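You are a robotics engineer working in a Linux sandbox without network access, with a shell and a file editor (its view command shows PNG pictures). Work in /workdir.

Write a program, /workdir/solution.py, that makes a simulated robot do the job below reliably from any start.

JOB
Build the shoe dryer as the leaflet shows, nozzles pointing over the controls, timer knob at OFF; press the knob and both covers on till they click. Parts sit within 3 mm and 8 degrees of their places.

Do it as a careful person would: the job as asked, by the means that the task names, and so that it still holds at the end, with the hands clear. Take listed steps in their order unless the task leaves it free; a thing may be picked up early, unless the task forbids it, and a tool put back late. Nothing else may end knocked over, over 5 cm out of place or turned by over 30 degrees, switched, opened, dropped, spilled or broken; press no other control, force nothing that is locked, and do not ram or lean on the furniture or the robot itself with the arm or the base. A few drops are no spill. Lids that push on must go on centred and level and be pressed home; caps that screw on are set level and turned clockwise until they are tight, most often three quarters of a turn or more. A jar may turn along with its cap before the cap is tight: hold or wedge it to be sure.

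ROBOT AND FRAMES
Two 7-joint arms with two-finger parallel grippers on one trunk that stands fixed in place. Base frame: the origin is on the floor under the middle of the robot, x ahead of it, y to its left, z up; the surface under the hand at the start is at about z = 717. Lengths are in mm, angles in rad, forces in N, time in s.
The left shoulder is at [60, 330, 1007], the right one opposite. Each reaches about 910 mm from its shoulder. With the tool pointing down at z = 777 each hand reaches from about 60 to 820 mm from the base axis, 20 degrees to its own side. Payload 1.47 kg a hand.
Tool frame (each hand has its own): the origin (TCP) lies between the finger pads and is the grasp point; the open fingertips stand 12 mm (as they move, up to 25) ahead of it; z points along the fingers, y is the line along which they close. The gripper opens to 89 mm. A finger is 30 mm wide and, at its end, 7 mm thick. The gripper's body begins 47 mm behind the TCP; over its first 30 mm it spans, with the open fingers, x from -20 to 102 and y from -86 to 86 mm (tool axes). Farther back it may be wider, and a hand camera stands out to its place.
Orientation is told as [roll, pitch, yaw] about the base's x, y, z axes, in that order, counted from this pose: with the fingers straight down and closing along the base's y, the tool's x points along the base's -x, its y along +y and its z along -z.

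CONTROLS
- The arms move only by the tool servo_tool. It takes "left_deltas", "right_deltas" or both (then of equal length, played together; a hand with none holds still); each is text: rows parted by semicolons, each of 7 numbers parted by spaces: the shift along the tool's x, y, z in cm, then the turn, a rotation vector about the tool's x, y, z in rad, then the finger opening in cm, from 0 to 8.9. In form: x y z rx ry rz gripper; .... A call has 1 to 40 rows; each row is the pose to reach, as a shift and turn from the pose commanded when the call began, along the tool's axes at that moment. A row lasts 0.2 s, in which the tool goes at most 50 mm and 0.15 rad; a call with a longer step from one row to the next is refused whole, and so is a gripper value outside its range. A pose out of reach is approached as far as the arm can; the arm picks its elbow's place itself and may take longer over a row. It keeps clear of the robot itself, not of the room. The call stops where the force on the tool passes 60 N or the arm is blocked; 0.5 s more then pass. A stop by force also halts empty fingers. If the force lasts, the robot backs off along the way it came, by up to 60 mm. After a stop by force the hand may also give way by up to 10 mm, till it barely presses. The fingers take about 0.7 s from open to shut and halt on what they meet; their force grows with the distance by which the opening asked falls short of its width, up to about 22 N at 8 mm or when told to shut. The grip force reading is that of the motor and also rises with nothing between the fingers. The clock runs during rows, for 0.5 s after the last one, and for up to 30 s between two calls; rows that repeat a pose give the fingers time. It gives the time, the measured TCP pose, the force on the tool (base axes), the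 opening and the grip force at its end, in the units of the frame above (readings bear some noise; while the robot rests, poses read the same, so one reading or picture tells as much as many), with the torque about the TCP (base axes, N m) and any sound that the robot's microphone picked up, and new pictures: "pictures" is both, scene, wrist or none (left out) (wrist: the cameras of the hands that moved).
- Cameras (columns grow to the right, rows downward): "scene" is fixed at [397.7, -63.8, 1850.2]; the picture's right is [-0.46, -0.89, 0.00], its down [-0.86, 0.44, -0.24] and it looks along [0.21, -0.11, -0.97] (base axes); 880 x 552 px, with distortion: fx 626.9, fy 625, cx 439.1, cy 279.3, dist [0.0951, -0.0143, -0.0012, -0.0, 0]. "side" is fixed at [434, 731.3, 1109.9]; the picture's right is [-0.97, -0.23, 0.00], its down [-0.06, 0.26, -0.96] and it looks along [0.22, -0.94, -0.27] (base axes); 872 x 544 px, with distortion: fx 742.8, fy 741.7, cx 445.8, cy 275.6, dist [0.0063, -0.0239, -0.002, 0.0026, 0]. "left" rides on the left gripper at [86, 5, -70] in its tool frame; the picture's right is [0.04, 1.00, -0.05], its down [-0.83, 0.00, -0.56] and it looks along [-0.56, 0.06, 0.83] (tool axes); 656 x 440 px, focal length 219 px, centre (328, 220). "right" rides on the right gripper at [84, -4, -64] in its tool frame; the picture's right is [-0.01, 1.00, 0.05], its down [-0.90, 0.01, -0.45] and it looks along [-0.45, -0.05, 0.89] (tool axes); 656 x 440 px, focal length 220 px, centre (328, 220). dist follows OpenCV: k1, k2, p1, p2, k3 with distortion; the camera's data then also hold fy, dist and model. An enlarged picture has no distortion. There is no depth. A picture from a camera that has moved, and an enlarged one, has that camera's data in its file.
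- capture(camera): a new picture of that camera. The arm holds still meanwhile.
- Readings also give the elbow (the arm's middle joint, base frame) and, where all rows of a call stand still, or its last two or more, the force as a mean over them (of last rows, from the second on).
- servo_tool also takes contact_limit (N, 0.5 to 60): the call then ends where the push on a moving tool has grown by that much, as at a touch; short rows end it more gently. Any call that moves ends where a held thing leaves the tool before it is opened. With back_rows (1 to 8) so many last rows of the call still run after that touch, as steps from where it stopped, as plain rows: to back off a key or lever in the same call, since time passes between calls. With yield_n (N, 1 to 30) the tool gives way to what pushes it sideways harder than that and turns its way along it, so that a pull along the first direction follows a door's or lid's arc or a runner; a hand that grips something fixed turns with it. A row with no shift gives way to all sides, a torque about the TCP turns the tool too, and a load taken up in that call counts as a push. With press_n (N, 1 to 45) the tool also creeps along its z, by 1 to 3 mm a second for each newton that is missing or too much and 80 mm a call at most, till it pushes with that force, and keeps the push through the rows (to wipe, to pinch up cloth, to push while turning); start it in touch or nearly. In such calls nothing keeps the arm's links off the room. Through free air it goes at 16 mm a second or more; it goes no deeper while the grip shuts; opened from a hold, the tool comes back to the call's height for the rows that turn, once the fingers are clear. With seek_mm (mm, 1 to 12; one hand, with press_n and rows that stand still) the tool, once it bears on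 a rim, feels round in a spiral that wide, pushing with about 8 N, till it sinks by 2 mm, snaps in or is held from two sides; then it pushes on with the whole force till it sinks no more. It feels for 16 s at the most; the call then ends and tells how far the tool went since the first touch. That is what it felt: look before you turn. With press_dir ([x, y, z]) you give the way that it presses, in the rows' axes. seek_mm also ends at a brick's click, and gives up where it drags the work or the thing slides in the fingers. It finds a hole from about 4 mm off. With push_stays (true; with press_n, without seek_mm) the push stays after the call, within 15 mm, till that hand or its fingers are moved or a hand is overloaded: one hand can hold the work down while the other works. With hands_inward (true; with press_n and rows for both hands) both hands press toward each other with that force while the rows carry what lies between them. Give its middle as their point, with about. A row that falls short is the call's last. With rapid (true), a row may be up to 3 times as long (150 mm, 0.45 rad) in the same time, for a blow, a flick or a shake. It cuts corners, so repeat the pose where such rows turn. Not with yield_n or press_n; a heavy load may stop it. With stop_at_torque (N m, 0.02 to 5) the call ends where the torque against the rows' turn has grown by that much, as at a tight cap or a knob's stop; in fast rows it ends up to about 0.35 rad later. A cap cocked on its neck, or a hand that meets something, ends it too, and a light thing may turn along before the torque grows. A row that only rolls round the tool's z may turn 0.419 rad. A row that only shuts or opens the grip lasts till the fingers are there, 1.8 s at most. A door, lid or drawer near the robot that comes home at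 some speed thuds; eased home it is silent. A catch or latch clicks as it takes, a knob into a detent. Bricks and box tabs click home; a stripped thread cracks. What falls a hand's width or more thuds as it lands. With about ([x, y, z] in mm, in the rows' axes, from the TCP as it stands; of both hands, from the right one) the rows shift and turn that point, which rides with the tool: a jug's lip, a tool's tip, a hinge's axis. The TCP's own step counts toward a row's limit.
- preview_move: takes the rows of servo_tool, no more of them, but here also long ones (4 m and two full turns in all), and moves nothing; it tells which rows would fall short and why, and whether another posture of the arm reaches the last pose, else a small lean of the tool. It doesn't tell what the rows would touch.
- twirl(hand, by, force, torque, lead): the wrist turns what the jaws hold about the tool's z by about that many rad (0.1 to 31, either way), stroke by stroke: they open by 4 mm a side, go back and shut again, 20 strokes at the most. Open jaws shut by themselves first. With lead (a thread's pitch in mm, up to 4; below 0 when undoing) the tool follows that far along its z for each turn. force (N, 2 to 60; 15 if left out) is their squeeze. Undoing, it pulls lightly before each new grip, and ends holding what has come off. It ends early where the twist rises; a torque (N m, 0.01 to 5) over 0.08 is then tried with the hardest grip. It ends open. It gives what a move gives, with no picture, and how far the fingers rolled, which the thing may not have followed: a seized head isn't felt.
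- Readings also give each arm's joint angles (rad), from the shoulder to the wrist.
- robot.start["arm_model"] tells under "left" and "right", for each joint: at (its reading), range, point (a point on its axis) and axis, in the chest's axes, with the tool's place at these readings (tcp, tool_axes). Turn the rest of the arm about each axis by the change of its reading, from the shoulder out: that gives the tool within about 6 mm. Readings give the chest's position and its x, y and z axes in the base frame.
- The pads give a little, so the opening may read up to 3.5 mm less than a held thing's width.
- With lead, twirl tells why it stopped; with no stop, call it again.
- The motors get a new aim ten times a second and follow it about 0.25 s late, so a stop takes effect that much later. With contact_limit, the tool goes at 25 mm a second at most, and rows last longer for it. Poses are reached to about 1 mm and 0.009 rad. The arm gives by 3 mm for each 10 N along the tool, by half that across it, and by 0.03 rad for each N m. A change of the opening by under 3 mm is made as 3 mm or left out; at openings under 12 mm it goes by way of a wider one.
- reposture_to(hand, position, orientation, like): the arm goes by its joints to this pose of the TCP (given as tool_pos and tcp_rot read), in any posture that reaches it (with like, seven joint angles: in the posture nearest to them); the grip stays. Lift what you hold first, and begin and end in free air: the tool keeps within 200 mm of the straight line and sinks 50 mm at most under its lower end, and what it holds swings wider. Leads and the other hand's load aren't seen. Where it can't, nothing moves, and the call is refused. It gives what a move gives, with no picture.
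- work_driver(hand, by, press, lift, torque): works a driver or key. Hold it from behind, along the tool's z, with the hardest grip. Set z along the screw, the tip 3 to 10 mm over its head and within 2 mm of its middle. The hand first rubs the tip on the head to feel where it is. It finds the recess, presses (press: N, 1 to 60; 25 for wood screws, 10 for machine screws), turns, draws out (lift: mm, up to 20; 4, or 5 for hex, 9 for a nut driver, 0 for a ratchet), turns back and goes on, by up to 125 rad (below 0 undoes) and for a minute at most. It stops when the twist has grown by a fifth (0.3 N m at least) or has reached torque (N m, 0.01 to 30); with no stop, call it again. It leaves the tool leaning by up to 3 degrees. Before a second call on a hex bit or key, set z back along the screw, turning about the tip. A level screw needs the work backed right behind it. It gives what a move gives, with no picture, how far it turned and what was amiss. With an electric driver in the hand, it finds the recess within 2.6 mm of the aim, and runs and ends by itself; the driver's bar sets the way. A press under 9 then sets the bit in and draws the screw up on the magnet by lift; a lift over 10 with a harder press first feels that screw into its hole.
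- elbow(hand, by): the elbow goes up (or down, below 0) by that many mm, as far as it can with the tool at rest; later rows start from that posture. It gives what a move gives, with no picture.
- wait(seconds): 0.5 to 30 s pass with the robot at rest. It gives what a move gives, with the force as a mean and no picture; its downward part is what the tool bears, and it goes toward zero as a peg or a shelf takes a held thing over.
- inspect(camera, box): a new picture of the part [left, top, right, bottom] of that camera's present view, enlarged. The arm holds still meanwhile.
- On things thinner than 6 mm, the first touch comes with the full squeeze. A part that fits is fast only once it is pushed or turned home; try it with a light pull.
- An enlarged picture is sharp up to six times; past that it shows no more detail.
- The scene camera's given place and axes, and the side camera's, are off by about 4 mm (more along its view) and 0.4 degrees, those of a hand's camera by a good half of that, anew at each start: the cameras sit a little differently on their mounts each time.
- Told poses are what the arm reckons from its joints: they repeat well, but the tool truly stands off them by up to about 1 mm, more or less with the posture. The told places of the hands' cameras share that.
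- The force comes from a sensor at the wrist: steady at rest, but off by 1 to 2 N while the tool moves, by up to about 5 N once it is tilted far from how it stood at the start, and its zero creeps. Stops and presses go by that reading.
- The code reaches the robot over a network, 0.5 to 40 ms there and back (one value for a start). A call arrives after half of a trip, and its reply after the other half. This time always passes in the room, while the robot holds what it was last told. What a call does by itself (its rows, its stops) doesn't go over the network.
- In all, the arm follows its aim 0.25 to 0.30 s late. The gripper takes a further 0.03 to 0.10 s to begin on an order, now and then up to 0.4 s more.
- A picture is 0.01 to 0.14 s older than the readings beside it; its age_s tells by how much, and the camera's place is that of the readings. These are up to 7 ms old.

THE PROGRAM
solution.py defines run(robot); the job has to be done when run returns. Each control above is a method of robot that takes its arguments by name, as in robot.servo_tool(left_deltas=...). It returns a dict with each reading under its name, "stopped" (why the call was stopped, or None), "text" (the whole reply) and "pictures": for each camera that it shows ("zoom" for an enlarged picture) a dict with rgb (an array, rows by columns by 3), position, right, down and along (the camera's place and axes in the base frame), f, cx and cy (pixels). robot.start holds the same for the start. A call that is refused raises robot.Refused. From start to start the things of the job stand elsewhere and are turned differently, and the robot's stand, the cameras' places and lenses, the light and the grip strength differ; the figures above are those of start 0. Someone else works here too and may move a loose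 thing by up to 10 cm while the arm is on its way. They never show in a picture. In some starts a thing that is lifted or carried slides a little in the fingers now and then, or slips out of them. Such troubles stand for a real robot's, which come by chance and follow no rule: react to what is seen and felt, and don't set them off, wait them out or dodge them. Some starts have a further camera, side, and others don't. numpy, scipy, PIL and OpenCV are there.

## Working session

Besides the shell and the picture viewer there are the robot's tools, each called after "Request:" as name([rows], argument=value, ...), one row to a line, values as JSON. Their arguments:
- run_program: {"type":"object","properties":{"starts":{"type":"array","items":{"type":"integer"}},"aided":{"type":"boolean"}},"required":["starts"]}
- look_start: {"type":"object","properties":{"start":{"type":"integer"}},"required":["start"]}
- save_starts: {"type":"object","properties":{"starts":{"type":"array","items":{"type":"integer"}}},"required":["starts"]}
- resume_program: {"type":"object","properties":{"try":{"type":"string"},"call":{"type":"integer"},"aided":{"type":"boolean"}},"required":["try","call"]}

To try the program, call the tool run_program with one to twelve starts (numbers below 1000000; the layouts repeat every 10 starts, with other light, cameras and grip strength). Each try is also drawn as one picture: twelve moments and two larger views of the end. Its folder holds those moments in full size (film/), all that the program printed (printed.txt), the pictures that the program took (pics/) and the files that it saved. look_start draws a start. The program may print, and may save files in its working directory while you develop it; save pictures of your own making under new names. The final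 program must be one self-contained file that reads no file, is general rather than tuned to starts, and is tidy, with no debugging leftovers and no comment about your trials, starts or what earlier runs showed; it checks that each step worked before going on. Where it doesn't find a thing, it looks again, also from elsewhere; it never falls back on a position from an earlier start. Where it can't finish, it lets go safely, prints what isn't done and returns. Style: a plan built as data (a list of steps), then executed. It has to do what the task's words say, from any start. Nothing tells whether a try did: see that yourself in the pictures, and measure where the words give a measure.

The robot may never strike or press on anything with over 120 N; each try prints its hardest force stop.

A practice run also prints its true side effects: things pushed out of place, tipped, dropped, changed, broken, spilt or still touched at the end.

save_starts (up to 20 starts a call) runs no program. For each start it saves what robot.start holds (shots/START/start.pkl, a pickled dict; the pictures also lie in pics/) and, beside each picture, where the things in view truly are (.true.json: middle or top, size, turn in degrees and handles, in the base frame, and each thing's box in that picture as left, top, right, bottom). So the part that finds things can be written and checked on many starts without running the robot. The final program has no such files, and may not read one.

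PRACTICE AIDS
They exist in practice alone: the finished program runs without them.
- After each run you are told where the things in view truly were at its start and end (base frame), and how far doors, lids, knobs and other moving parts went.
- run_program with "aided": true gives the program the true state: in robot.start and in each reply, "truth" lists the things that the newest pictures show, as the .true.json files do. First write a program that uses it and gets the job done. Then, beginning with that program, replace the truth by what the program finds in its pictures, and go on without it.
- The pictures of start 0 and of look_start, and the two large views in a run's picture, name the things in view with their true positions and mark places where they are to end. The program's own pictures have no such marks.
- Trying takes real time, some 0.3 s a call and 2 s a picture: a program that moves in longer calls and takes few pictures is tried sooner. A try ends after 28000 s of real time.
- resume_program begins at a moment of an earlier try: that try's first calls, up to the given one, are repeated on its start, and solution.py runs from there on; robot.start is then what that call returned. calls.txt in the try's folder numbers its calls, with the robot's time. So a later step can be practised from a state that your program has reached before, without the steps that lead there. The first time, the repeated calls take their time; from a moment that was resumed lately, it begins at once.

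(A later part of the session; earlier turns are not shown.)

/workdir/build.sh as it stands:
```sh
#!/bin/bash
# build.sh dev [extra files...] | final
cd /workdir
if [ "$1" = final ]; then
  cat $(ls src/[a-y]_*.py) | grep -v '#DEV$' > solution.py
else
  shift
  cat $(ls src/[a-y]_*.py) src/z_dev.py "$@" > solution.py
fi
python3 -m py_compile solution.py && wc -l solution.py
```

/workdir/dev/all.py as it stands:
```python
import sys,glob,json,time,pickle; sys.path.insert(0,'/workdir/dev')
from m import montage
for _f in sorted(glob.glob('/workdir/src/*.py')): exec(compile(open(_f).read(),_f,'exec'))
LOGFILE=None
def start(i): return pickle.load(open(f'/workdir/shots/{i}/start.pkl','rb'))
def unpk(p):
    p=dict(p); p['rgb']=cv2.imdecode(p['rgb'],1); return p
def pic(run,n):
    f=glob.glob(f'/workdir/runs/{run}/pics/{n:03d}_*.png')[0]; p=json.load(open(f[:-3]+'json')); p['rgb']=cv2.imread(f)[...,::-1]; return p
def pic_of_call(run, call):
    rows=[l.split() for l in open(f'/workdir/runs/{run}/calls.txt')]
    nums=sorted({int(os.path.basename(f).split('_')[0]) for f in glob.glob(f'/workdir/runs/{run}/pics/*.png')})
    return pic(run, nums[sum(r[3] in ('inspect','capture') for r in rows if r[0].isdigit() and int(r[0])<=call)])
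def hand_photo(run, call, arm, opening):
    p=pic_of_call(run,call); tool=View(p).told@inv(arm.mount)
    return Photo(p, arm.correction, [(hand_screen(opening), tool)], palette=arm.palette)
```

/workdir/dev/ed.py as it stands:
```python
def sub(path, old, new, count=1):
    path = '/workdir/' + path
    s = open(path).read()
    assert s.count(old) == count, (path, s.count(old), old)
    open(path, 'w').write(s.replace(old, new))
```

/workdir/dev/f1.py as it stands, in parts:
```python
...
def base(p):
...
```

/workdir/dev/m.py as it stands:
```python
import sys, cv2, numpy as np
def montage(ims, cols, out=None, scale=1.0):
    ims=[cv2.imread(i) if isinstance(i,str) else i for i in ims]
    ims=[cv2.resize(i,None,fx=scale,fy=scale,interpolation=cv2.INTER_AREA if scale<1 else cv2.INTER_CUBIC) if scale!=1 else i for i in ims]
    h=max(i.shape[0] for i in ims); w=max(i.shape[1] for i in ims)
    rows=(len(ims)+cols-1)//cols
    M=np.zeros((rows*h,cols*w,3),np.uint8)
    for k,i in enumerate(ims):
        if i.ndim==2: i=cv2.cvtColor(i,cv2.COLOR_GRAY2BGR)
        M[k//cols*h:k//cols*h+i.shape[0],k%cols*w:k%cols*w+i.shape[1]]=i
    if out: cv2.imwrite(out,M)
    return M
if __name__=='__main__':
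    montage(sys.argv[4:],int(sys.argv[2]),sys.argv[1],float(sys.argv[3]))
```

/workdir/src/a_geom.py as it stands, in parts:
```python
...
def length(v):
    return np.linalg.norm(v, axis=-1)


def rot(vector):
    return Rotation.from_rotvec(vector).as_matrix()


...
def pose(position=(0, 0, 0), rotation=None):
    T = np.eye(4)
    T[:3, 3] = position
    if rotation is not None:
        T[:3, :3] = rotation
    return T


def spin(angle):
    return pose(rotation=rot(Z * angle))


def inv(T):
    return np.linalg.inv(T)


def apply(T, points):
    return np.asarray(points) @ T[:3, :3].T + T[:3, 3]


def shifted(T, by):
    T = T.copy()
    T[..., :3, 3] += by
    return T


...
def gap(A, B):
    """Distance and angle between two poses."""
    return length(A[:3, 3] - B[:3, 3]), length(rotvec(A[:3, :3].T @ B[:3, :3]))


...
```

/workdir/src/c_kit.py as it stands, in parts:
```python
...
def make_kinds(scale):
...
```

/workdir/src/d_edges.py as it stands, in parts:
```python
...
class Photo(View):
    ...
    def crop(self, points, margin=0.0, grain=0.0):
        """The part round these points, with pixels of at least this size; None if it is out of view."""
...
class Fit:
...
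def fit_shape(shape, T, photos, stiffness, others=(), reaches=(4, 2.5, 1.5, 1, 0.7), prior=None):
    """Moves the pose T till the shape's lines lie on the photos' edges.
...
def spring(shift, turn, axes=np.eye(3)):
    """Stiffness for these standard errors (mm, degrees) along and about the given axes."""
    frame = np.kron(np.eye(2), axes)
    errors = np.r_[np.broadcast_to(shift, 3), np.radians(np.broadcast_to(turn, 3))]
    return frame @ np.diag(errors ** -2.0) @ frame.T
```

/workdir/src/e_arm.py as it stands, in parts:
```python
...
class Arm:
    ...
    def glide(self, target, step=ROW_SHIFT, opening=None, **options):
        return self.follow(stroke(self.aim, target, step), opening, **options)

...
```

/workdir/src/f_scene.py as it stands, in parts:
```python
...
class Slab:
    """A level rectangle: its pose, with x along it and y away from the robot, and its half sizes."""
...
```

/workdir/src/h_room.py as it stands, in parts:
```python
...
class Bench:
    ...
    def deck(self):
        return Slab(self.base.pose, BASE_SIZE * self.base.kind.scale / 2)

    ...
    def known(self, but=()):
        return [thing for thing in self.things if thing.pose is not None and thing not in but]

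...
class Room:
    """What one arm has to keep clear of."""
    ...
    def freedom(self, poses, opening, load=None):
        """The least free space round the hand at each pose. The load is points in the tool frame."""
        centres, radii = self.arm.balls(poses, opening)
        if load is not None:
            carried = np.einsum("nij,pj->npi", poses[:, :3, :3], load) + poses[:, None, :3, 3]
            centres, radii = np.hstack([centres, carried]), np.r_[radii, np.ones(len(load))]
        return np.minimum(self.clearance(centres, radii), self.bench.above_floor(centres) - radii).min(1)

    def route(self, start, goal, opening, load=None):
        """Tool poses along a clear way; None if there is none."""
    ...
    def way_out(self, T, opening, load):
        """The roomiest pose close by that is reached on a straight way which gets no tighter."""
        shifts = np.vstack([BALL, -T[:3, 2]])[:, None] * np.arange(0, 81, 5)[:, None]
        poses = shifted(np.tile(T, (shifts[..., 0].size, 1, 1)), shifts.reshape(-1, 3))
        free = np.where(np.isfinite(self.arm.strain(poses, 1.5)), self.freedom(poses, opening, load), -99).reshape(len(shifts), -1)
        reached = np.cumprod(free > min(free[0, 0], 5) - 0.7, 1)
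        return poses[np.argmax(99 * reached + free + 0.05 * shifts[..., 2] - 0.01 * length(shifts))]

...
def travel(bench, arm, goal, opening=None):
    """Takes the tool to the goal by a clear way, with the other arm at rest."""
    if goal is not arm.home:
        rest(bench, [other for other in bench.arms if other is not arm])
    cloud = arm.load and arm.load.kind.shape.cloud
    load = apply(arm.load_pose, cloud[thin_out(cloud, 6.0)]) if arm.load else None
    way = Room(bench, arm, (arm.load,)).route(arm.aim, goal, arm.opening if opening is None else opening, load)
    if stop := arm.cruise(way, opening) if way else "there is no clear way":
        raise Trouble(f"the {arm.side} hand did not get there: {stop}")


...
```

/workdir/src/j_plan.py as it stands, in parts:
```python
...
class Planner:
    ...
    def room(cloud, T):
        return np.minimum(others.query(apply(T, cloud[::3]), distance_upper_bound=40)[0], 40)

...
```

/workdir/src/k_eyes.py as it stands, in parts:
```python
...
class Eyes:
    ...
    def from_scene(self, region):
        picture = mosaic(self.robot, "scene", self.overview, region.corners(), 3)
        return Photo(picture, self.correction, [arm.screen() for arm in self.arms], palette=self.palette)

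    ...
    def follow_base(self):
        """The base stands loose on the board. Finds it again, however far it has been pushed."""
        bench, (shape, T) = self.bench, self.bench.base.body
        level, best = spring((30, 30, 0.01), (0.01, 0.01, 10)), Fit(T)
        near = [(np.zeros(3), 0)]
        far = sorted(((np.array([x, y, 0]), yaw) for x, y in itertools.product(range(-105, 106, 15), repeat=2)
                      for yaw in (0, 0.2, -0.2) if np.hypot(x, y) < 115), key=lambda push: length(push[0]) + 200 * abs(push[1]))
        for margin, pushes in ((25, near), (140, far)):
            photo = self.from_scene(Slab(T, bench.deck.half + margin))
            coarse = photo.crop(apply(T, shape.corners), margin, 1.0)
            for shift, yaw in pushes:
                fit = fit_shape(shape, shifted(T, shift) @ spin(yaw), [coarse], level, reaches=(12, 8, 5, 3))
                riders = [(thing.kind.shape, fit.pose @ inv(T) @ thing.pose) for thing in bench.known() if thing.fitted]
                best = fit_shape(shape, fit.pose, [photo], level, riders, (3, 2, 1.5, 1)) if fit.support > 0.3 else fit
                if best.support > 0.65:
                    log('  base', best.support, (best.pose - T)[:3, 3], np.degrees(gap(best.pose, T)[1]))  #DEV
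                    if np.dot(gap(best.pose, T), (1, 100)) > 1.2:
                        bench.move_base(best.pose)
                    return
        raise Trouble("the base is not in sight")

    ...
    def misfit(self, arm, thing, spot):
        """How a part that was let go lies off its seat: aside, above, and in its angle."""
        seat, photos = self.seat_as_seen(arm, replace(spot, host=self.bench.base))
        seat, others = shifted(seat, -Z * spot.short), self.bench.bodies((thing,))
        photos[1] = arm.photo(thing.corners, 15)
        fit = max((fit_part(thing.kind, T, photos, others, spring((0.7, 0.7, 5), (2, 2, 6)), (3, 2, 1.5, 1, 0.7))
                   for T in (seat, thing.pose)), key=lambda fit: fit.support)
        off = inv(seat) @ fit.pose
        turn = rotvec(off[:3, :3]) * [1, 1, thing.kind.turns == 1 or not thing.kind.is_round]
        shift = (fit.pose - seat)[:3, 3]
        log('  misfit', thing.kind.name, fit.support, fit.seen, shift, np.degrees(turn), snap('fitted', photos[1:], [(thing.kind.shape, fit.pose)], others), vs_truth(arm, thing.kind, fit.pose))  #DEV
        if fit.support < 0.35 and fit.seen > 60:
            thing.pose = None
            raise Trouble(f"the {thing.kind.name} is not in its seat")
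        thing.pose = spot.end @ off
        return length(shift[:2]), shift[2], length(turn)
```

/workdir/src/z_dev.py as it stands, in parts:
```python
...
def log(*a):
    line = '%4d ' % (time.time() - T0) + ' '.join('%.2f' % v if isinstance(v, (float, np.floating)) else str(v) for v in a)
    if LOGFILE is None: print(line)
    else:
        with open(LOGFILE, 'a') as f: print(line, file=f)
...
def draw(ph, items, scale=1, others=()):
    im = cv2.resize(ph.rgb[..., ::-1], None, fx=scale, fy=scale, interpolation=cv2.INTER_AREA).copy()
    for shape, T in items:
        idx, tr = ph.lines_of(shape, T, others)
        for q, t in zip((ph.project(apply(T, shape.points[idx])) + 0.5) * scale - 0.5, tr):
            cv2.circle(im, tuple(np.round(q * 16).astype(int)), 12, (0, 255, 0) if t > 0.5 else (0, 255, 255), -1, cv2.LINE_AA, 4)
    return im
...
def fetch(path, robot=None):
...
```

```bash
cd /workdir && for s in 220 222 224 226; do echo == $s; grep -E "TROUBLE|MOVE|====" runs/028_start$s/log.txt | grep -B2 -A3 TROUBLE | cut -c1-190; done | head -90
```

```text
== 220
 608 MOVE drip cup right cost 3.97 lean 0>0 w 54.07 open [70. 63.] tips [0.  0.  2.5] from [ 495.1 -424.7  725.8] yaw 89.7 tilt 0.0 to seat [ 754.6 -339.4  771.6] yaw 77.0 tilt 0.0 short 0
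 640 ==== turn 9 call 443 done 9 missing ['peg', 'peg']
 644 TROUBLE no drip cup could be found and taken
 651 ==== turn 10 call 456 done 9 missing ['peg', 'peg']
 660 MOVE nozzle left cost 12.37 lean 29>46 w 38.72 open [65. 58.] tips [ -1.5 -29.3  52.2] from [802.2  68.4 725.5] yaw 167.1 tilt 0.4 to board [678.5 190.5 744. ] yaw -58.1 tilt 61.2 short
 669 MOVE nozzle left cost 12.37 lean 29>46 w 38.72 open [65. 58.] tips [ -1.5 -29.3  52.2] from [802.2  68.4 725.5] yaw 167.1 tilt 0.4 to board [678.5 190.5 744. ] yaw -58.1 tilt 61.2 short
== 222
 285 MOVE air filter right cost 4.89 lean 19>20 w 46.18 open [62. 55.] tips [ 6.9 -6.9  9.8] from [ 680.  -157.5  720.5] yaw 0.2 tilt 0.0 to seat [756.6 -39.1 761.8] yaw 69.9 tilt 0.0 short 
 291 MOVE air filter right cost 4.89 lean 19>20 w 46.18 open [62. 55.] tips [ 6.9 -6.9  9.8] from [ 680.  -157.5  720.5] yaw 0.2 tilt 0.0 to seat [756.6 -39.1 761.8] yaw 69.9 tilt 0.0 short 
 299 TROUBLE the part slipped out of the fingers
 304 ==== turn 3 call 204 done 2 missing ['peg', 'peg']
 306 MOVE air filter right cost 4.93 lean 19>20 w 46.18 open [62. 55.] tips [0.  9.8 9.8] from [ 670.2 -127.3  720.5] yaw -2.1 tilt 0.0 to seat [756.6 -39.1 761.8] yaw -95.1 tilt 0.0 short 0
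 310 MOVE air filter right cost 4.93 lean 19>20 w 46.18 open [62. 55.] tips [0.  9.8 9.8] from [ 670.2 -127.3  720.5] yaw -2.1 tilt 0.0 to seat [756.6 -39.1 761.8] yaw -95.1 tilt 0.0 short 0
--
 762 MOVE short tube right cost 3.56 lean 30>30 w 27.69 open [44. 37.] tips [ 0.   2.1 46.5] from [603.2   8.  720.4] yaw -170.2 tilt 0.2 to seat [830.8 -60.8 767.4] yaw 99.9 tilt 0.0 short 
 769 MOVE short tube right cost 3.56 lean 30>30 w 27.69 open [44. 37.] tips [ 0.   2.1 46.5] from [603.2   8.  720.4] yaw -170.2 tilt 0.2 to seat [830.8 -60.8 767.4] yaw 99.9 tilt 0.0 short 
 783 TROUBLE the part slipped out of the fingers
 795 ==== turn 13 call 580 done 10 missing ['peg', 'peg']
 799 MOVE short tube left cost 10.06 lean 29>60 w 73.48 open [88. 88.] tips [ 3.7 -4.8 36.7] from [651.8 -17.6 734.3] yaw 104.5 tilt 90.0 to board [ 635.7 -176.   731.5] yaw 10.0 tilt 90.0 s
 813 MOVE short tube left cost 10.06 lean 29>60 w 73.48 open [88. 88.] tips [ 3.7 -4.8 36.7] from [651.8 -17.6 734.3] yaw 104.5 tilt 90.0 to board [ 635.7 -176.   731.5] yaw 10.0 tilt 90.0 s
--
1666 MOVE nozzle left cost 7.33 lean 21>39 w 36.98 open [53. 53.] tips [  0.  -28.5  56.4] from [610.7 -32.9 728.2] yaw -170.1 tilt 61.2 to holder [650.7 232.8 720.5] yaw -170.3 tilt 0.1 sho
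1670 MOVE nozzle left cost 6.77 lean 18>39 w 36.98 open [53. 53.] tips [  0.  -28.5  56.4] from [611.7 -32.6 726.3] yaw -169.8 tilt 59.0 to holder [650.7 232.8 720.5] yaw -170.3 tilt 0.1 sho
1681 TROUBLE the part slipped out of the fingers
1689 ==== turn 30 call 1185 done 17 missing []
1689 MOVE nozzle left cost 7.85 lean 31>29 w 36.98 open [53. 53.] tips [  0.  -25.3  55.2] from [585.6  11.9 726.4] yaw -164.9 tilt 61.1 to holder [650.7 232.8 720.5] yaw -170.3 tilt 0.1 sho
1696 MOVE nozzle left cost 7.31 lean 30>29 w 36.98 open [53. 53.] tips [  0.  -25.3  55.2] from [586.5  11.9 726.4] yaw -165.0 tilt 60.1 to holder [650.7 232.8 720.5] yaw -170.3 tilt 0.1 sho
== 224
1262 MOVE long tube left cost 3.91 lean 20>20 w 29.46 open [45. 38.] tips [ 0.  -3.9 93.9] from [746.9 229.4 721.4] yaw 97.6 tilt 0.1 to seat [807.6 124.3 771.4] yaw 97.5 tilt 0.0 short 0
1269 MOVE long tube left cost 3.91 lean 20>20 w 29.46 open [45. 38.] tips [ 0.  -3.9 93.9] from [746.9 229.4 721.4] yaw 97.6 tilt 0.1 to seat [807.6 124.3 771.4] yaw 97.5 tilt 0.0 short 0
1309 TROUBLE the left hand did not get there: stopped in row 4 (left hand): the held thing left the tool; the commanded pose is now the measured one
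1321 ==== turn 18 call 758 done 13 missing []
1338 ==== turn 19 call 774 done 14 missing []
1340 MOVE nozzle left cost 8.15 lean 13>40 w 39.35 open [55. 55.] tips [  0.  -30.1  57.2] from [789.3 320.6 727.4] yaw -82.1 tilt 53.9 to holder [648.4 301.  721.4] yaw -172.4 tilt 0.2 shor
--
1676 ==== turn 26 call 1034 done 17 missing []
1680 MOVE nozzle left cost 16.48 lean 59>25 w 29.46 open [49. 55.] tips [-1.2  5.9 14. ] from [685.2 332.7 749.3] yaw -138.1 tilt 91.3 to board [ 650.4 -206.1  727.8] yaw -172.5 tilt 61.2 sh
1705 TROUBLE the nozzle cannot be put in place as it lies
1723 ==== turn 27 call 1052 done 17 missing []
1742 TROUBLE no nozzle could be found and taken
1750 ==== turn 28 call 1064 done 17 missing []
1763 MOVE nozzle left cost 9.56 lean 14>56 w 23.65 open [40. 29.] tips [ 8.   0.  15.4] from [687.6 333.8 734.5] yaw -49.2 tilt 84.0 to board [617.4  43.7 732.7] yaw -127.5 tilt 64.1 short 0
1777 MOVE nozzle left cost 9.03 lean 12>56 w 23.65 open [40. 29.] tips [ 8.   0.  15.4] from [687.7 334.6 733.6] yaw -52.7 tilt 81.9 to board [617.4  43.7 732.7] yaw -127.5 tilt 64.1 short 0
1833 ==== turn 29 call 1104 done 17 missing []
1865 TROUBLE no nozzle could be found and taken
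1874 ==== turn 30 call 1119 done 17 missing []
1890 MOVE nozzle left cost 9.48 lean 15>56 w 23.65 open [40. 29.] tips [ 8.   0.  15.4] from [627.3  54.8 735.4] yaw -73.7 tilt 85.2 to board [617.4  43.7 732.7] yaw -127.5 tilt 64.1 short 0
1903 MOVE nozzle left cost 8.97 lean 13>56 w 23.65 open [40. 29.] tips [ 8.   0.  15.4] from [627.8  54.8 733.9] yaw -85.8 tilt 83.1 to board [617.4  43.7 732.7] yaw -127.5 tilt 64.1 short 0
== 226
 454 MOVE drip cup left cost 5.40 lean 39>40 w 51.96 open [68. 61.] tips [  2.8 -10.4  11.9] from [631.6  41.2 727.2] yaw 94.2 tilt 0.1 to seat [799.1  34.5 771.3] yaw 93.6 tilt 0.0 short 0
 464 MOVE drip cup left cost 5.40 lean 39>40 w 51.96 open [68. 61.] tips [  2.8 -10.4  11.9] from [631.6  41.2 727.2] yaw 94.2 tilt 0.1 to seat [799.1  34.5 771.3] yaw 93.6 tilt 0.0 short 0
 470 TROUBLE the part slipped out of the fingers
 478 ==== turn 8 call 385 done 7 missing ['peg']
 478 MOVE drip cup left cost 5.55 lean 30>30 w 51.96 open [68. 61.] tips [0.  9.6 9.5] from [794.5 328.5 727.2] yaw -128.9 tilt 0.1 to seat [799.1  34.5 771.3] yaw -86.4 tilt 0.0 short 0
 483 MOVE drip cup left cost 5.55 lean 30>30 w 51.96 open [68. 61.] tips [0.  9.6 9.5] from [794.5 328.5 727.2] yaw -128.9 tilt 0.1 to seat [799.1  34.5 771.3] yaw -86.4 tilt 0.0 short 0
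--
1253 MOVE nozzle left cost 7.22 lean 21>40 w 37.21 open [53. 53.] tips [  0.  -28.6  56.9] from [614.6  34.7 733. ] yaw -41.0 tilt 61.1 to holder [655.8 279.6 727.2] yaw -176.4 tilt 0.0 shor
1260 MOVE nozzle left cost 6.73 lean 21>40 w 37.21 open [53. 53.] tips [  0.  -28.6  56.9] from [613.8  35.  734.3] yaw -38.2 tilt 61.9 to holder [655.8 279.6 727.2] yaw -176.4 tilt 0.0 shor
1274 TROUBLE the part slipped out of the fingers
1284 ==== turn 24 call 935 done 17 missing []
1312 TROUBLE no nozzle could be found and taken
1319 ==== turn 25 call 945 done 17 missing []
1334 MOVE nozzle left cost 9.21 lean 16>56 w 22.36 open [38. 27.] tips [-9.2  0.  14.3] from [614.  137.5 741.6] yaw 46.4 tilt 86.4 to board [583.5  44.5 737.9] yaw 3.8 tilt 64.1 short 0.00
1351 MOVE nozzle left cost 8.70 lean 15>56 w 22.36 open [38. 27.] tips [-9.2  0.  14.3] from [614.3 136.7 740.1] yaw 47.9 tilt 85.1 to board [583.5  44.5 737.9] yaw 3.8 tilt 64.1 short 0.00
```

```bash
cd /workdir && cat > dev/t_base.py <<'EOF'
exec(open('/workdir/dev/all.py').read())
R='028_start225'
class Replay:
    def __init__(s,n): s.n=n
    def inspect(s,**k):
        p=pic_of_call(R,s.n); s.n+=1; return {'pictures':{'zoom':p}}
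w,=fetch(f'/workdir/runs/{R}/ck/0581.pkl'); e=w.eyes; b=w.bench
e.robot=Replay(616)
shape,T=b.base.body
photo=e.from_scene(Slab(T,b.deck.half+25))
level=spring((30, 30, 0.01), (0.01, 0.01, 10))
coarse=photo.crop(apply(T,shape.corners),25,1.0)
ims=[]
for shift in [(0,0,0),(15,0,0),(10,0,0)]:
    fit=fit_shape(shape,shifted(T,shift),[coarse],level,reaches=(12,8,5,3))
    riders=[(t.kind.shape,fit.pose@inv(T)@t.pose) for t in b.known() if t.fitted]
    best=fit_shape(shape,fit.pose,[photo],level,riders,(3,2,1.5,1))
    print(shift,fit.support,(fit.pose-T)[:3,3],best.support,(best.pose-T)[:3,3],np.degrees(gap(best.pose,T)[1]))
    ims.append(draw(photo,[(shape,best.pose)],1,riders))
riders=[(t.kind.shape,shifted(t.pose,(10,0,0))) for t in b.known() if t.fitted]
for yaw in (0,-0.06):
    best=fit_shape(shape,shifted(T,(10,0,0))@spin(yaw),[photo],level,riders,(3,2,1.5,1)); print(best.support,(best.pose-T)[:3,3],np.degrees(gap(best.pose,T)[1]))
ims.append(draw(photo,[(shape,best.pose)],1,riders))
montage(ims,2,'/workdir/v/a.png',1)
EOF
python3 dev/t_base.py
```

```text
(0, 0, 0) 0.2739958128831611 [2.39 1.62 0.  ] 0.2370732447957593 [2.96 1.62 0.  ] 1.2492337327823566
(15, 0, 0) 0.35033544495346275 [11.75  2.56 -0.  ] 0.3534441937829548 [10.42  1.54 -0.  ] 1.6484745622664159
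(10, 0, 0) 0.6685760808400715 [ 6.8   2.14 -0.  ] 0.9657876669615707 [ 6.75  2.09 -0.  ] 3.5201485115010436
0.3615823028407422 [8.17 1.12 0.  ] 1.5922638413632124
0.8375966867653676 [ 6.76  2.09 -0.  ] 3.524102784301773
```

View /workdir/v/a.png

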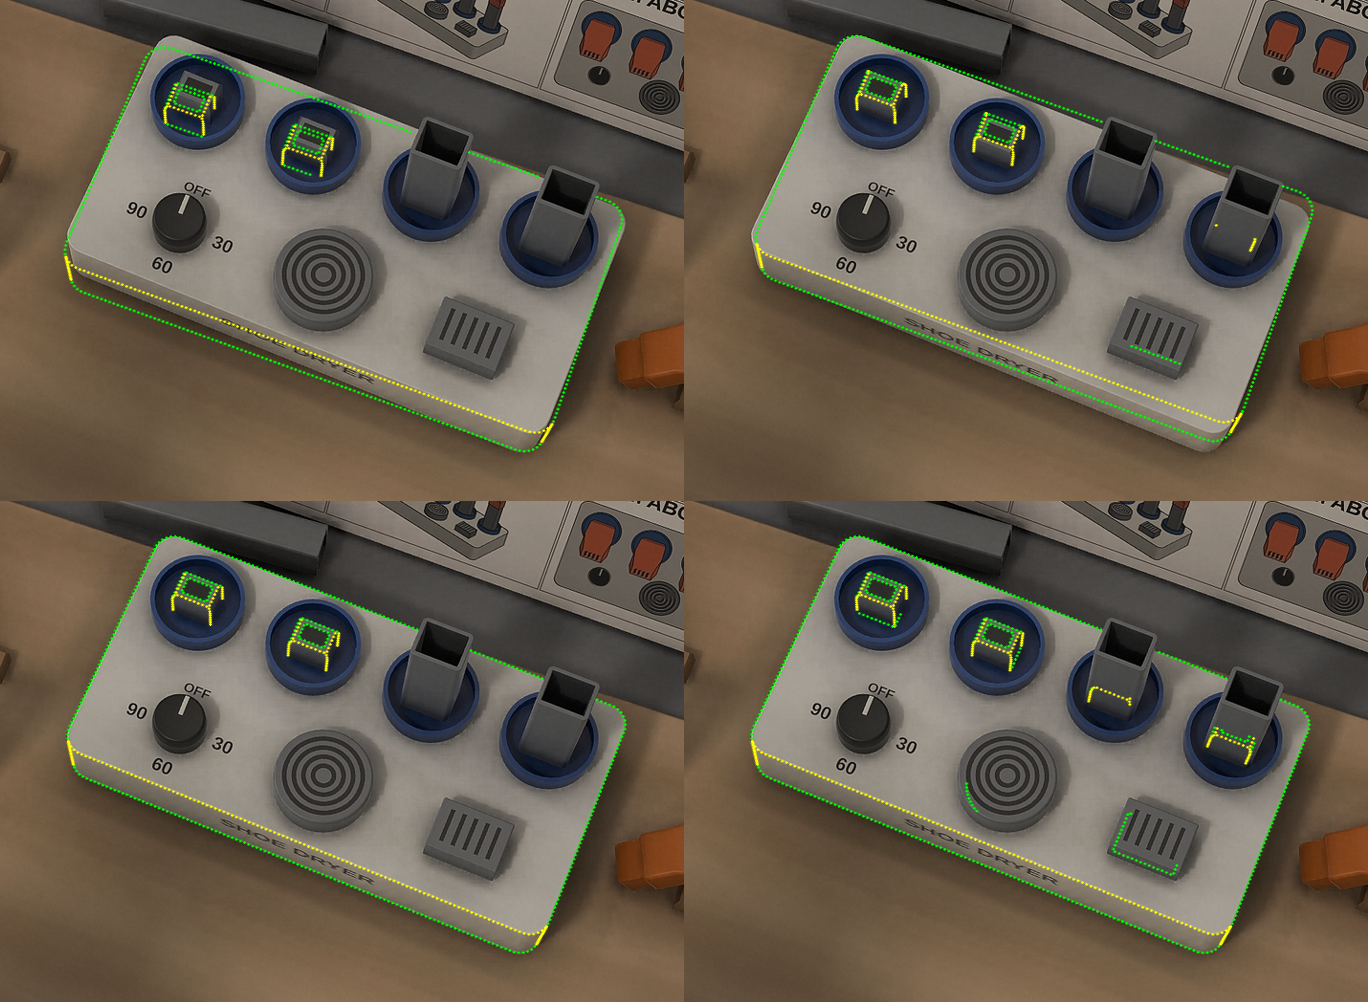

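```bash
cd /workdir && cat > dev/t_base2.py <<'EOF'
exec(open('/workdir/dev/t_base.py').read().split('ims=[]')[0])
true=fit_shape(shape,shifted(T,(10,0,0))@spin(-0.06),[photo],level,(),(3,2,1.5,1)).pose
photo=e.from_scene(Slab(T,b.deck.half+140)); coarse=photo.crop(apply(T,shape.corners),140,1.0)
for reaches in [(12,8,5,3),(12,12,12,8,5,3),(20,16,12,8,5,3),(28,20,14,10,7,5,3),(40,28,20,14,10,7,5,3)]:
    t=time.time(); print(reaches)
    for yaw in (0,0.03,0.06,0.1,0.15):
        row=[]
        for d in (0,4,8,12,18,25):
            ok=0
            for k,a in enumerate(np.arange(8)*np.pi/4):
                S=shifted(true,d*rot(Z*a)[:,0])@spin(yaw*(-1)**(k//2))
                f=fit_shape(shape,S,[coarse],level,reaches=reaches)
                ok+=np.dot(gap(f.pose,true),(1,100))<2
            row.append(int(ok))
        print('  yaw',yaw,row)
    print('  ',(time.time()-t)/240)
EOF
python3 dev/t_base2.py
```

```text
(12, 8, 5, 3)
  yaw 0 [8, 8, 6, 0, 0, 0]
  yaw 0.03 [8, 8, 4, 0, 0, 0]
  yaw 0.06 [8, 7, 2, 0, 0, 0]
  yaw 0.1 [0, 0, 0, 0, 0, 0]
  yaw 0.15 [0, 0, 0, 0, 0, 0]
   0.026996944348017374
(12, 12, 12, 8, 5, 3)
  yaw 0 [8, 8, 7, 1, 0, 0]
  yaw 0.03 [8, 8, 7, 2, 0, 0]
  yaw 0.06 [8, 8, 7, 1, 0, 0]
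  yaw 0.1 [8, 6, 2, 0, 0, 0]
  yaw 0.15 [0, 0, 0, 0, 0, 0]
   0.03633313477039337
(20, 16, 12, 8, 5, 3)
  yaw 0 [8, 8, 8, 5, 0, 0]
  yaw 0.03 [8, 8, 8, 5, 0, 0]
  yaw 0.06 [8, 8, 7, 5, 0, 0]
  yaw 0.1 [8, 7, 6, 2, 0, 0]
  yaw 0.15 [4, 6, 2, 0, 0, 0]
   0.039076666037241616
(28, 20, 14, 10, 7, 5, 3)
  yaw 0 [8, 8, 8, 8, 4, 0]
  yaw 0.03 [8, 8, 8, 6, 4, 0]
  yaw 0.06 [8, 8, 8, 6, 3, 0]
  yaw 0.1 [8, 8, 7, 6, 2, 0]
  yaw 0.15 [8, 7, 6, 5, 1, 0]
   0.04577862918376922
(40, 28, 20, 14, 10, 7, 5, 3)
  yaw 0 [8, 8, 8, 8, 8, 4]
  yaw 0.03 [8, 8, 8, 8, 8, 5]
  yaw 0.06 [8, 8, 8, 8, 8, 4]
  yaw 0.1 [8, 8, 8, 8, 7, 4]
  yaw 0.15 [8, 8, 8, 7, 4, 2]
   0.048234028617540996
```

```bash
cd /workdir && grep -n "misfit" src/k_eyes.py && cat > dev/t_mis.py <<'EOF'
exec(open('/workdir/dev/all.py').read())
import collections
K=make_kinds(1.0); D=collections.defaultdict(list); num=lambda s:np.array([float(v) for v in s.split()])
for f in sorted(glob.glob('/workdir/runs/*/log.txt')):
    n=int(f.split('/')[3][:3])
    if n<15: continue
    for l in open(f):
        if m:=re.search(r'to seat \[.*?\] yaw (\S+) tilt (\S+)',l): yaw,tilt=np.radians(float(m[1])),np.radians(float(m[2]))
        if m:=re.search(r'misfit ([a-z ]+) ([\d.]+) ([\d.]+) \[(.*?)\] \[(.*?)\]',l):
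            if m[1]=='nozzle' and n<27: continue
            s,t=num(m[4]),np.radians(num(m[5])); R=rot(Z*yaw)@rot(X*tilt); mid=K[m[1]].shape.middle
            s2=s+R@(rot(t)@mid-mid)
            D[m[1]].append([length(s[:2]),s[2],length(s2[:2]),s2[2]])
np.set_printoptions(precision=1)
for k,v in D.items():
    v=np.array(v); print('%-13s n=%3d'%(k,len(v)),' '.join('%s %s'%(n,np.percentile(v[:,i],[50,90,97,100])) for i,n in enumerate(['foot aside','above','mid aside','above'])))
EOF
python3 dev/t_mis.py
```

```text
274:    def misfit(self, arm, thing, spot):
284:        log('  misfit', thing.kind.name, fit.support, fit.seen, shift, np.degrees(turn), snap('fitted', photos[1:], [(thing.kind.shape, fit.pose)], others), vs_truth(arm, thing.kind, fit.pose))  #DEV
cedar block   n= 50 foot aside [0.5 0.7 0.8 0.8] above [0.3 0.6 0.7 0.8] mid aside [0.4 0.6 0.6 0.7] above [0.3 0.6 0.7 0.8]
fan wheel     n= 50 foot aside [0.2 0.3 0.4 0.5] above [-0.4 -0.3 -0.2 -0.2] mid aside [0.2 0.3 0.4 0.5] above [-0.4 -0.3 -0.2 -0.2]
air filter    n= 50 foot aside [0.3 0.5 0.7 0.7] above [0.1 0.2 0.4 0.7] mid aside [0.3 0.5 0.6 0.7] above [0.1 0.2 0.4 0.7]
timer knob    n=101 foot aside [0.2 0.4 0.6 1.4] above [1.2 2.2 2.3 2.4] mid aside [0.2 0.3 0.5 0.9] above [1.2 2.2 2.3 2.4]
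cedar cover   n= 96 foot aside [0.3 0.5 0.6 0.8] above [1.4 2.1 2.2 2.2] mid aside [0.2 0.4 0.6 0.7] above [1.4 2.1 2.2 2.2]
intake cover  n= 92 foot aside [0.2 0.5 0.7 1. ] above [0.5 1.6 1.7 1.7] mid aside [0.2 0.5 0.6 0.8] above [0.5 1.6 1.7 1.7]
drip cup      n=185 foot aside [0.3 0.5 0.6 0.9] above [0.1 0.4 0.6 1. ] mid aside [0.3 0.5 0.6 0.8] above [0.1 0.4 0.6 1. ]
short tube    n= 87 foot aside [0.3 0.6 1.6 1.7] above [0.8 1.1 1.3 1.7] mid aside [0.3 0.6 0.7 1. ] above [0.8 1.1 1.3 1.7]
long tube     n= 99 foot aside [0.4 1.8 2.  2.1] above [0.3 0.9 1.1 1.6] mid aside [0.4 0.8 1.  1.1] above [0.3 0.9 1.1 1.6]
nozzle        n= 29 foot aside [0.6 0.8 0.9 1. ] above [0.5 1.  1.  1.1] mid aside [0.5 0.8 0.9 1. ] above [0.4 1.  1.  1.1]
```

```bash
cd /workdir && grep -n "^def travel" -A14 src/h_room.py && python3 - <<'EOF'
exec(open('/workdir/dev/ed.py').read())
sub('src/h_room.py', '''    way = Room(bench, arm, (arm.load,)).route(arm.aim, goal, arm.opening if opening is None else opening, load)
''', '''    room = Room(bench, arm, (arm.load,))
    if opening is not None and abs(opening - arm.opening) > 2 and room.freedom(arm.aim[None], opening)[0] < 5:
        arm.glide(room.way_out(arm.aim, arm.opening, None), 10)    # the fingers would meet something here
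    way = room.route(arm.aim, goal, arm.opening if opening is None else opening, load)
''')
sub('src/k_eyes.py', '''itertools.product(range(-105, 106, 15), repeat=2)
                      for yaw in (0, 0.2, -0.2) if np.hypot(x, y) < 115), key=lambda push: length(push[0]) + 200 * abs(push[1]))
        for margin, pushes in ((25, near), (140, far)):
''', '''itertools.product(range(-108, 109, 18), repeat=2)
                      for yaw in (0, 0.2, -0.2, 0.4, -0.4) if np.hypot(x, y) < 115),
                     key=lambda push: length(push[0]) + 200 * abs(push[1]))
        for margin, pushes, reaches in [(25, near, (12, 8, 5, 3)), (140, far, (40, 28, 20, 14, 10, 7, 5, 3))]:
''')
sub('src/k_eyes.py', '''[coarse], level, reaches=(12, 8, 5, 3))''', '''[coarse], level, reaches=reaches)''')
sub('src/k_eyes.py', '''        level, best = spring((30, 30, 0.01), (0.01, 0.01, 10)), Fit(T)
''', '''        level = spring((30, 30, 0.01), (0.01, 0.01, 10))
''')
sub('src/k_eyes.py', '''        shift = (fit.pose - seat)[:3, 3]
''', '''        shift = apply(fit.pose, thing.kind.shape.middle) - apply(seat, thing.kind.shape.middle)
''')
EOF
grep -n "^def travel" -A14 src/h_room.py; ./build.sh dev; cp runs/028_start225/ck/0581.pkl runs/028_start225/ck/0615.pkl; echo '{"try":"028_start225","call":615}' > dev/cfg.json
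```

```text
247:def travel(bench, arm, goal, opening=None):
248-    """Takes the tool to the goal by a clear way, with the other arm at rest."""
249-    if goal is not arm.home:
250-        rest(bench, [other for other in bench.arms if other is not arm])
251-    cloud = arm.load and arm.load.kind.shape.cloud
252-    load = apply(arm.load_pose, cloud[thin_out(cloud, 6.0)]) if arm.load else None
253-    way = Room(bench, arm, (arm.load,)).route(arm.aim, goal, arm.opening if opening is None else opening, load)
254-    if stop := arm.cruise(way, opening) if way else "there is no clear way":
255-        raise Trouble(f"the {arm.side} hand did not get there: {stop}")
256-
257-
258-def rest(bench, arms):
259-    for arm in arms:
260-        if gap(arm.pose, arm.home)[0] > 15:
261-            travel(bench, arm, arm.home, 30)
247:def travel(bench, arm, goal, opening=None):
248-    """Takes the tool to the goal by a clear way, with the other arm at rest."""
249-    if goal is not arm.home:
250-        rest(bench, [other for other in bench.arms if other is not arm])
251-    cloud = arm.load and arm.load.kind.shape.cloud
252-    load = apply(arm.load_pose, cloud[thin_out(cloud, 6.0)]) if arm.load else None
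253-    room = Room(bench, arm, (arm.load,))
254-    if opening is not None and abs(opening - arm.opening) > 2 and room.freedom(arm.aim[None], opening)[0] < 5:
255-        arm.glide(room.way_out(arm.aim, arm.opening, None), 10)    # the fingers would meet something here
256-    way = room.route(arm.aim, goal, arm.opening if opening is None else opening, load)
257-    if stop := arm.cruise(way, opening) if way else "there is no clear way":
258-        raise Trouble(f"the {arm.side} hand did not get there: {stop}")
259-
260-
261-def rest(bench, arms):
2853 solution.py
```

Request:
resume_program(try="028_start225", call=615)

```text
start 225: the program ran to its end; ended at 1354 s after 497 calls; force stops 0; side effects: none; picture: runs/029_start225/film.png
truly, at the start (base frame, mm): fan wheel middle [443.0, 501.0, 733.0], turned 98.0 degrees; air filter middle [509.0, 235.0, 731.0], turned 38.0 degrees; cedar block middle [752.0, -251.0, 726.0], turned 31.0 degrees; drip cup middle [634.0, 134.0, 730.0], turned 58.0 degrees; long air tube middle [699.0, 380.0, 790.0], turned -76.0 degrees; toe nozzle middle [730.0, 449.0, 740.0], turned -74.0 degrees; drip cup middle [545.0, 83.0, 730.0], turned -148.0 degrees; long air tube middle [615.0, 366.0, 790.0], turned 100.0 degrees; toe nozzle middle [547.0, 503.0, 732.0], turned -23.0 degrees; drip cup middle [548.0, 12.0, 730.0], turned -155.0 degrees; short air tube middle [605.0, -249.0, 762.0], turned 4.0 degrees; toe nozzle middle [900.0, -121.0, 728.0], turned 110.0 degrees; drip cup middle [675.0, -274.0, 722.0], turned 94.0 degrees; short air tube middle [711.0, -169.0, 762.0], turned -61.0 degrees; toe nozzle middle [789.0, -29.0, 733.0], turned 31.0 degrees; intake cover middle [489.0, 402.0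, 733.0], turned -159.0 degrees
truly, at the end (base frame, mm): fan wheel middle [718.0, 171.0, 752.0], turned -173.0 degrees; air filter middle [718.0, 171.0, 774.0], turned -168.0 degrees; cedar block middle [728.0, 87.0, 771.0], turned 97.0 degrees; drip cup middle [801.0, 75.0, 776.0], turned -84.0 degrees; long air tube middle [776.0, 284.0, 839.0], turned -83.0 degrees; toe nozzle middle [766.0, 212.0, 927.0], turned -83.0 degrees; drip cup middle [784.0, 214.0, 776.0], turned -83.0 degrees; long air tube middle [784.0, 214.0, 839.0], turned 97.0 degrees; toe nozzle middle [774.0, 142.0, 870.0], turned -83.0 degrees; drip cup middle [792.0, 144.0, 776.0], turned -84.0 degrees; short air tube middle [793.0, 144.0, 810.0], turned 97.0 degrees; toe nozzle middle [782.0, 73.0, 870.0], turned -83.0 degrees; drip cup middle [776.0, 283.0, 776.0], turned 97.0 degrees; short air tube middle [801.0, 75.0, 810.0], turned -83.0 degrees; toe nozzle middle [757.0, 281.0, 927.0], turned -83.0 degrees; intake cover middle [718.0, 171.0, 778.0], turned -22.0 degrees
Trying anew: no long tube could be found and taken.
[]
```

```bash
cd /workdir && grep -E "TROUBLE|MOVE|====| base [0-9]|misfit" runs/029_start225/log.txt | grep -v "seat base" | cut -c1-200 | head -60
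```

```text
 621   base 0.96 [6.71 2.11 0.  ] 3.54
 634 ==== turn 0 call 628 done 12 missing ['peg']
 639 MOVE long tube left cost 3.47 lean 10>10 w 28.37 open [44. 37.] tips [ 0.  -2.2 88.1] from [614.6 365.9 726.2] yaw 99.8 tilt 0.2 to seat [782.4 213.8 774.3] yaw 96.5 tilt 0.0 short 0
 647 MOVE long tube left cost 3.47 lean 10>10 w 28.37 open [44. 37.] tips [ 0.  -2.2 88.1] from [614.6 365.9 726.2] yaw 99.8 tilt 0.2 to seat [782.4 213.8 774.3] yaw 96.5 tilt 0.0 short 0
 690   misfit long tube 0.81 525.22 [-0.65  0.17 -0.31] [ 1.12 -0.12 -0.19] 11 
 696   base 0.97 [ 0.02 -0.06 -0.  ] 0.02
 700 ==== turn 1 call 667 done 13 missing []
 738 TROUBLE no long tube could be found and taken
 752   base 0.97 [ 0.02 -0.06 -0.  ] 0.02
 755 ==== turn 2 call 678 done 13 missing []
 764 MOVE long tube left cost 18.24 lean 54>45 w 22.58 open [39. 49.] tips [-12.8  -0.9 113.8] from [856.2 247.3 733.5] yaw -14.5 tilt 90.4 to board [588.9   0.6 726.2] yaw -80.0 tilt 0.0 short 0.00
 801 MOVE long tube left cost 14.31 lean 52>45 w 22.58 open [39. 49.] tips [-12.8  -0.9 113.8] from [855.9 247.8 732.5] yaw 140.2 tilt 89.3 to board [588.9   0.6 726.2] yaw -80.0 tilt 0.0 short 0.00
 892   misfit long tube 0.86 355.32 [-0.43 -1.03  0.03] [-0.32 -1.11 -2.15] 25 
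 897   base 0.98 [ 0.07 -0.04 -0.  ] 0.02
 901 ==== turn 3 call 737 done 14 missing []
 903 MOVE nozzle left cost 7.51 lean 21>40 w 37.90 open [54. 54.] tips [  0.  -29.   58.1] from [563.  541.6 732.2] yaw -22.9 tilt 61.0 to holder [684.5 459.8 726.2] yaw 9.9 tilt 0.1 short 0.00
 910 MOVE nozzle left cost 7.51 lean 21>40 w 37.90 open [54. 54.] tips [  0.  -29.   58.1] from [563.  541.6 732.2] yaw -22.9 tilt 61.0 to holder [684.5 459.8 726.2] yaw 9.9 tilt 0.1 short 0.00
 947   base 0.98 [ 0.07 -0.05 -0.  ] 0.02
 951 ==== turn 4 call 774 done 14 missing []
 952 MOVE nozzle left cost 3.14 lean 20>20 w 37.90 open [54. 47.] tips [  0.  -16.1  42.8] from [684.6 461.1 726.2] yaw 9.9 tilt 0.2 to seat [790.3 144.2 834.2] yaw -83.5 tilt 0.0 short 0
 958 MOVE nozzle left cost 2.69 lean 21>20 w 37.90 open [54. 47.] tips [  0.  -16.1  42.8] from [684.9 459.4 726. ] yaw 10.3 tilt 1.4 to seat [790.3 144.2 834.2] yaw -83.5 tilt 0.0 short 0
 990   misfit nozzle 0.97 395.27 [-0.17 -0.67  1.04] [ 0.07 -0.16  0.21] 40 
 995   base 0.98 [ 0.07 -0.04 -0.  ] 0.02
 999 ==== turn 5 call 810 done 15 missing []
1001 MOVE nozzle right cost 12.49 lean 33>38 w 28.37 open [44. 44.] tips [ 0.  -1.9 20.6] from [ 860.6 -135.4  733.3] yaw 109.8 tilt 66.5 to board [596.2 -40.5 732.3] yaw -170.0 tilt 61.2 short 0.00
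1009 MOVE nozzle right cost 14.56 lean 43>49 w 28.37 open [49. 49.] tips [ 0.3  0.3 26.2] from [ 860.8 -135.9  734.8] yaw 110.0 tilt 68.2 to board [596.2 -40.5 732.3] yaw -170.0 tilt 61.2 short 0.00
1012 MOVE nozzle right cost 14.56 lean 43>49 w 28.37 open [49. 49.] tips [ 0.3  0.3 26.2] from [ 860.8 -135.9  734.8] yaw 110.0 tilt 68.2 to board [596.2 -40.5 732.3] yaw -170.0 tilt 61.2 short 0.00
1040   base 0.98 [ 0.07 -0.04 -0.  ] 0.02
1043 ==== turn 6 call 842 done 15 missing []
1045 MOVE nozzle left cost 7.27 lean 21>40 w 37.90 open [54. 54.] tips [  0.  -29.   58.1] from [596.4 -40.7 733. ] yaw -170.1 tilt 61.2 to holder [684.5 459.8 726.2] yaw 9.9 tilt 0.1 short 0.00
1050 MOVE nozzle left cost 6.81 lean 21>40 w 37.90 open [54. 54.] tips [  0.  -29.   58.1] from [596.3 -40.  733.6] yaw -170.6 tilt 62.0 to holder [684.5 459.8 726.2] yaw 9.9 tilt 0.1 short 0.00
1090   base 0.98 [ 0.08 -0.05 -0.  ] 0.02
1094 ==== turn 7 call 878 done 15 missing []
1094 MOVE nozzle left cost 3.42 lean 29>30 w 37.90 open [54. 47.] tips [  0.  -13.3  45.7] from [684.5 460.9 725.6] yaw 10.2 tilt 0.1 to seat [798.2  74.6 834.2] yaw -83.5 tilt 0.0 short 0
1101 MOVE nozzle left cost 2.97 lean 31>30 w 37.90 open [54. 47.] tips [  0.  -13.3  45.7] from [684.5 459.5 726.1] yaw 10.3 tilt 1.6 to seat [798.2  74.6 834.2] yaw -83.5 tilt 0.0 short 0
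1133   misfit nozzle 0.97 391.52 [ 0.18 -0.32  0.72] [0.1  0.27 0.42] 62 
1140   base 0.98 [ 0.08 -0.05 -0.  ] 0.02
1147 ==== turn 8 call 919 done 16 missing []
1149 MOVE nozzle left cost 12.57 lean 5>5 w 22.78 open [39. 39.] tips [ 6.2  0.  18.4] from [738.  490.1 738.5] yaw -75.0 tilt 84.2 to board [552.7 -19.8 738.5] yaw 55.0 tilt 84.2 short 0.00
1157 MOVE nozzle left cost 12.57 lean 5>5 w 22.78 open [39. 39.] tips [ 6.2  0.  18.4] from [738.  490.1 738.5] yaw -75.0 tilt 84.2 to board [552.7 -19.8 738.5] yaw 55.0 tilt 84.2 short 0.00
1192   base 0.98 [ 0.08 -0.04 -0.  ] 0.02
1195 ==== turn 9 call 956 done 16 missing []
1197 MOVE nozzle left cost 9.04 lean 24>59 w 22.78 open [39. 32.] tips [-10.8   0.   16.4] from [553.3 -20.2 738.5] yaw 54.8 tilt 84.1 to seat [782.4 213.8 891.1] yaw -83.5 tilt 0.0 short 0
1203 MOVE nozzle left cost 8.55 lean 24>59 w 22.78 open [39. 32.] tips [-10.8   0.   16.4] from [552.2 -19.5 739.3] yaw 56.8 tilt 84.8 to seat [782.4 213.8 891.1] yaw -83.5 tilt 0.0 short 0
1241   misfit nozzle 0.95 497.19 [ 0.64  0.24 -0.65] [0.47 0.43 0.27] 80 
1246   base 0.98 [ 0.08 -0.05 -0.  ] 0.02
1252 ==== turn 10 call 995 done 17 missing []
1255 MOVE nozzle right cost 14.73 lean 18>22 w 28.37 open [54. 54.] tips [ 1.1  1.  15.4] from [767.7   6.5 733.1] yaw 30.9 tilt 60.7 to board [612.8  34.7 732.3] yaw -35.0 tilt 61.2 short 0.00
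1262 MOVE nozzle right cost 14.73 lean 18>22 w 28.37 open [54. 54.] tips [ 1.1  1.  15.4] from [767.7   6.5 733.1] yaw 30.9 tilt 60.7 to board [612.8  34.7 732.3] yaw -35.0 tilt 61.2 short 0.00
1291   base 0.98 [ 1.87  0.69 -0.  ] 0.25
1301 ==== turn 11 call 1036 done 17 missing []
1302 MOVE nozzle left cost 6.84 lean 21>39 w 37.90 open [54. 54.] tips [  0.  -29.   58.1] from [613.3  36.  732.5] yaw -35.0 tilt 61.6 to holder [684.5 459.8 726.2] yaw -170.1 tilt 0.1 short 0.00
1309 MOVE nozzle left cost 6.32 lean 21>40 w 37.90 open [54. 54.] tips [  0.  -29.   58.1] from [613.4  34.6 733.1] yaw -36.2 tilt 61.7 to holder [684.5 459.8 726.2] yaw 9.9 tilt 0.1 short 0.00
1349   base 0.97 [-0.03  0.05 -0.  ] 0.00
1352 ==== turn 12 call 1076 done 17 missing []
1352 MOVE nozzle left cost 3.01 lean 10>10 w 37.90 open [54. 47.] tips [  0.  -19.7  40.1] from [684.6 461.3 725.4] yaw 10.2 tilt 0.2 to seat [775.9 284.2 891.1] yaw -83.3 tilt 0.0 short 0
1357 MOVE nozzle left cost 2.51 lean 11>10 w 37.90 open [54. 47.] tips [  0.  -19.7  40.1] from [684.9 460.3 726. ] yaw 10.4 tilt 1.4 to seat [775.9 284.2 891.1] yaw -83.3 tilt 0.0 short 0
1384   misfit nozzle 0.94 401.70 [ 0.2  -0.1   0.31] [-0.03 -0.16  0.06] 107 
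1388   base 0.97 [-0.03  0.05 -0.  ] 0.00
1392 ==== turn 13 call 1112 done 18 missing []
```

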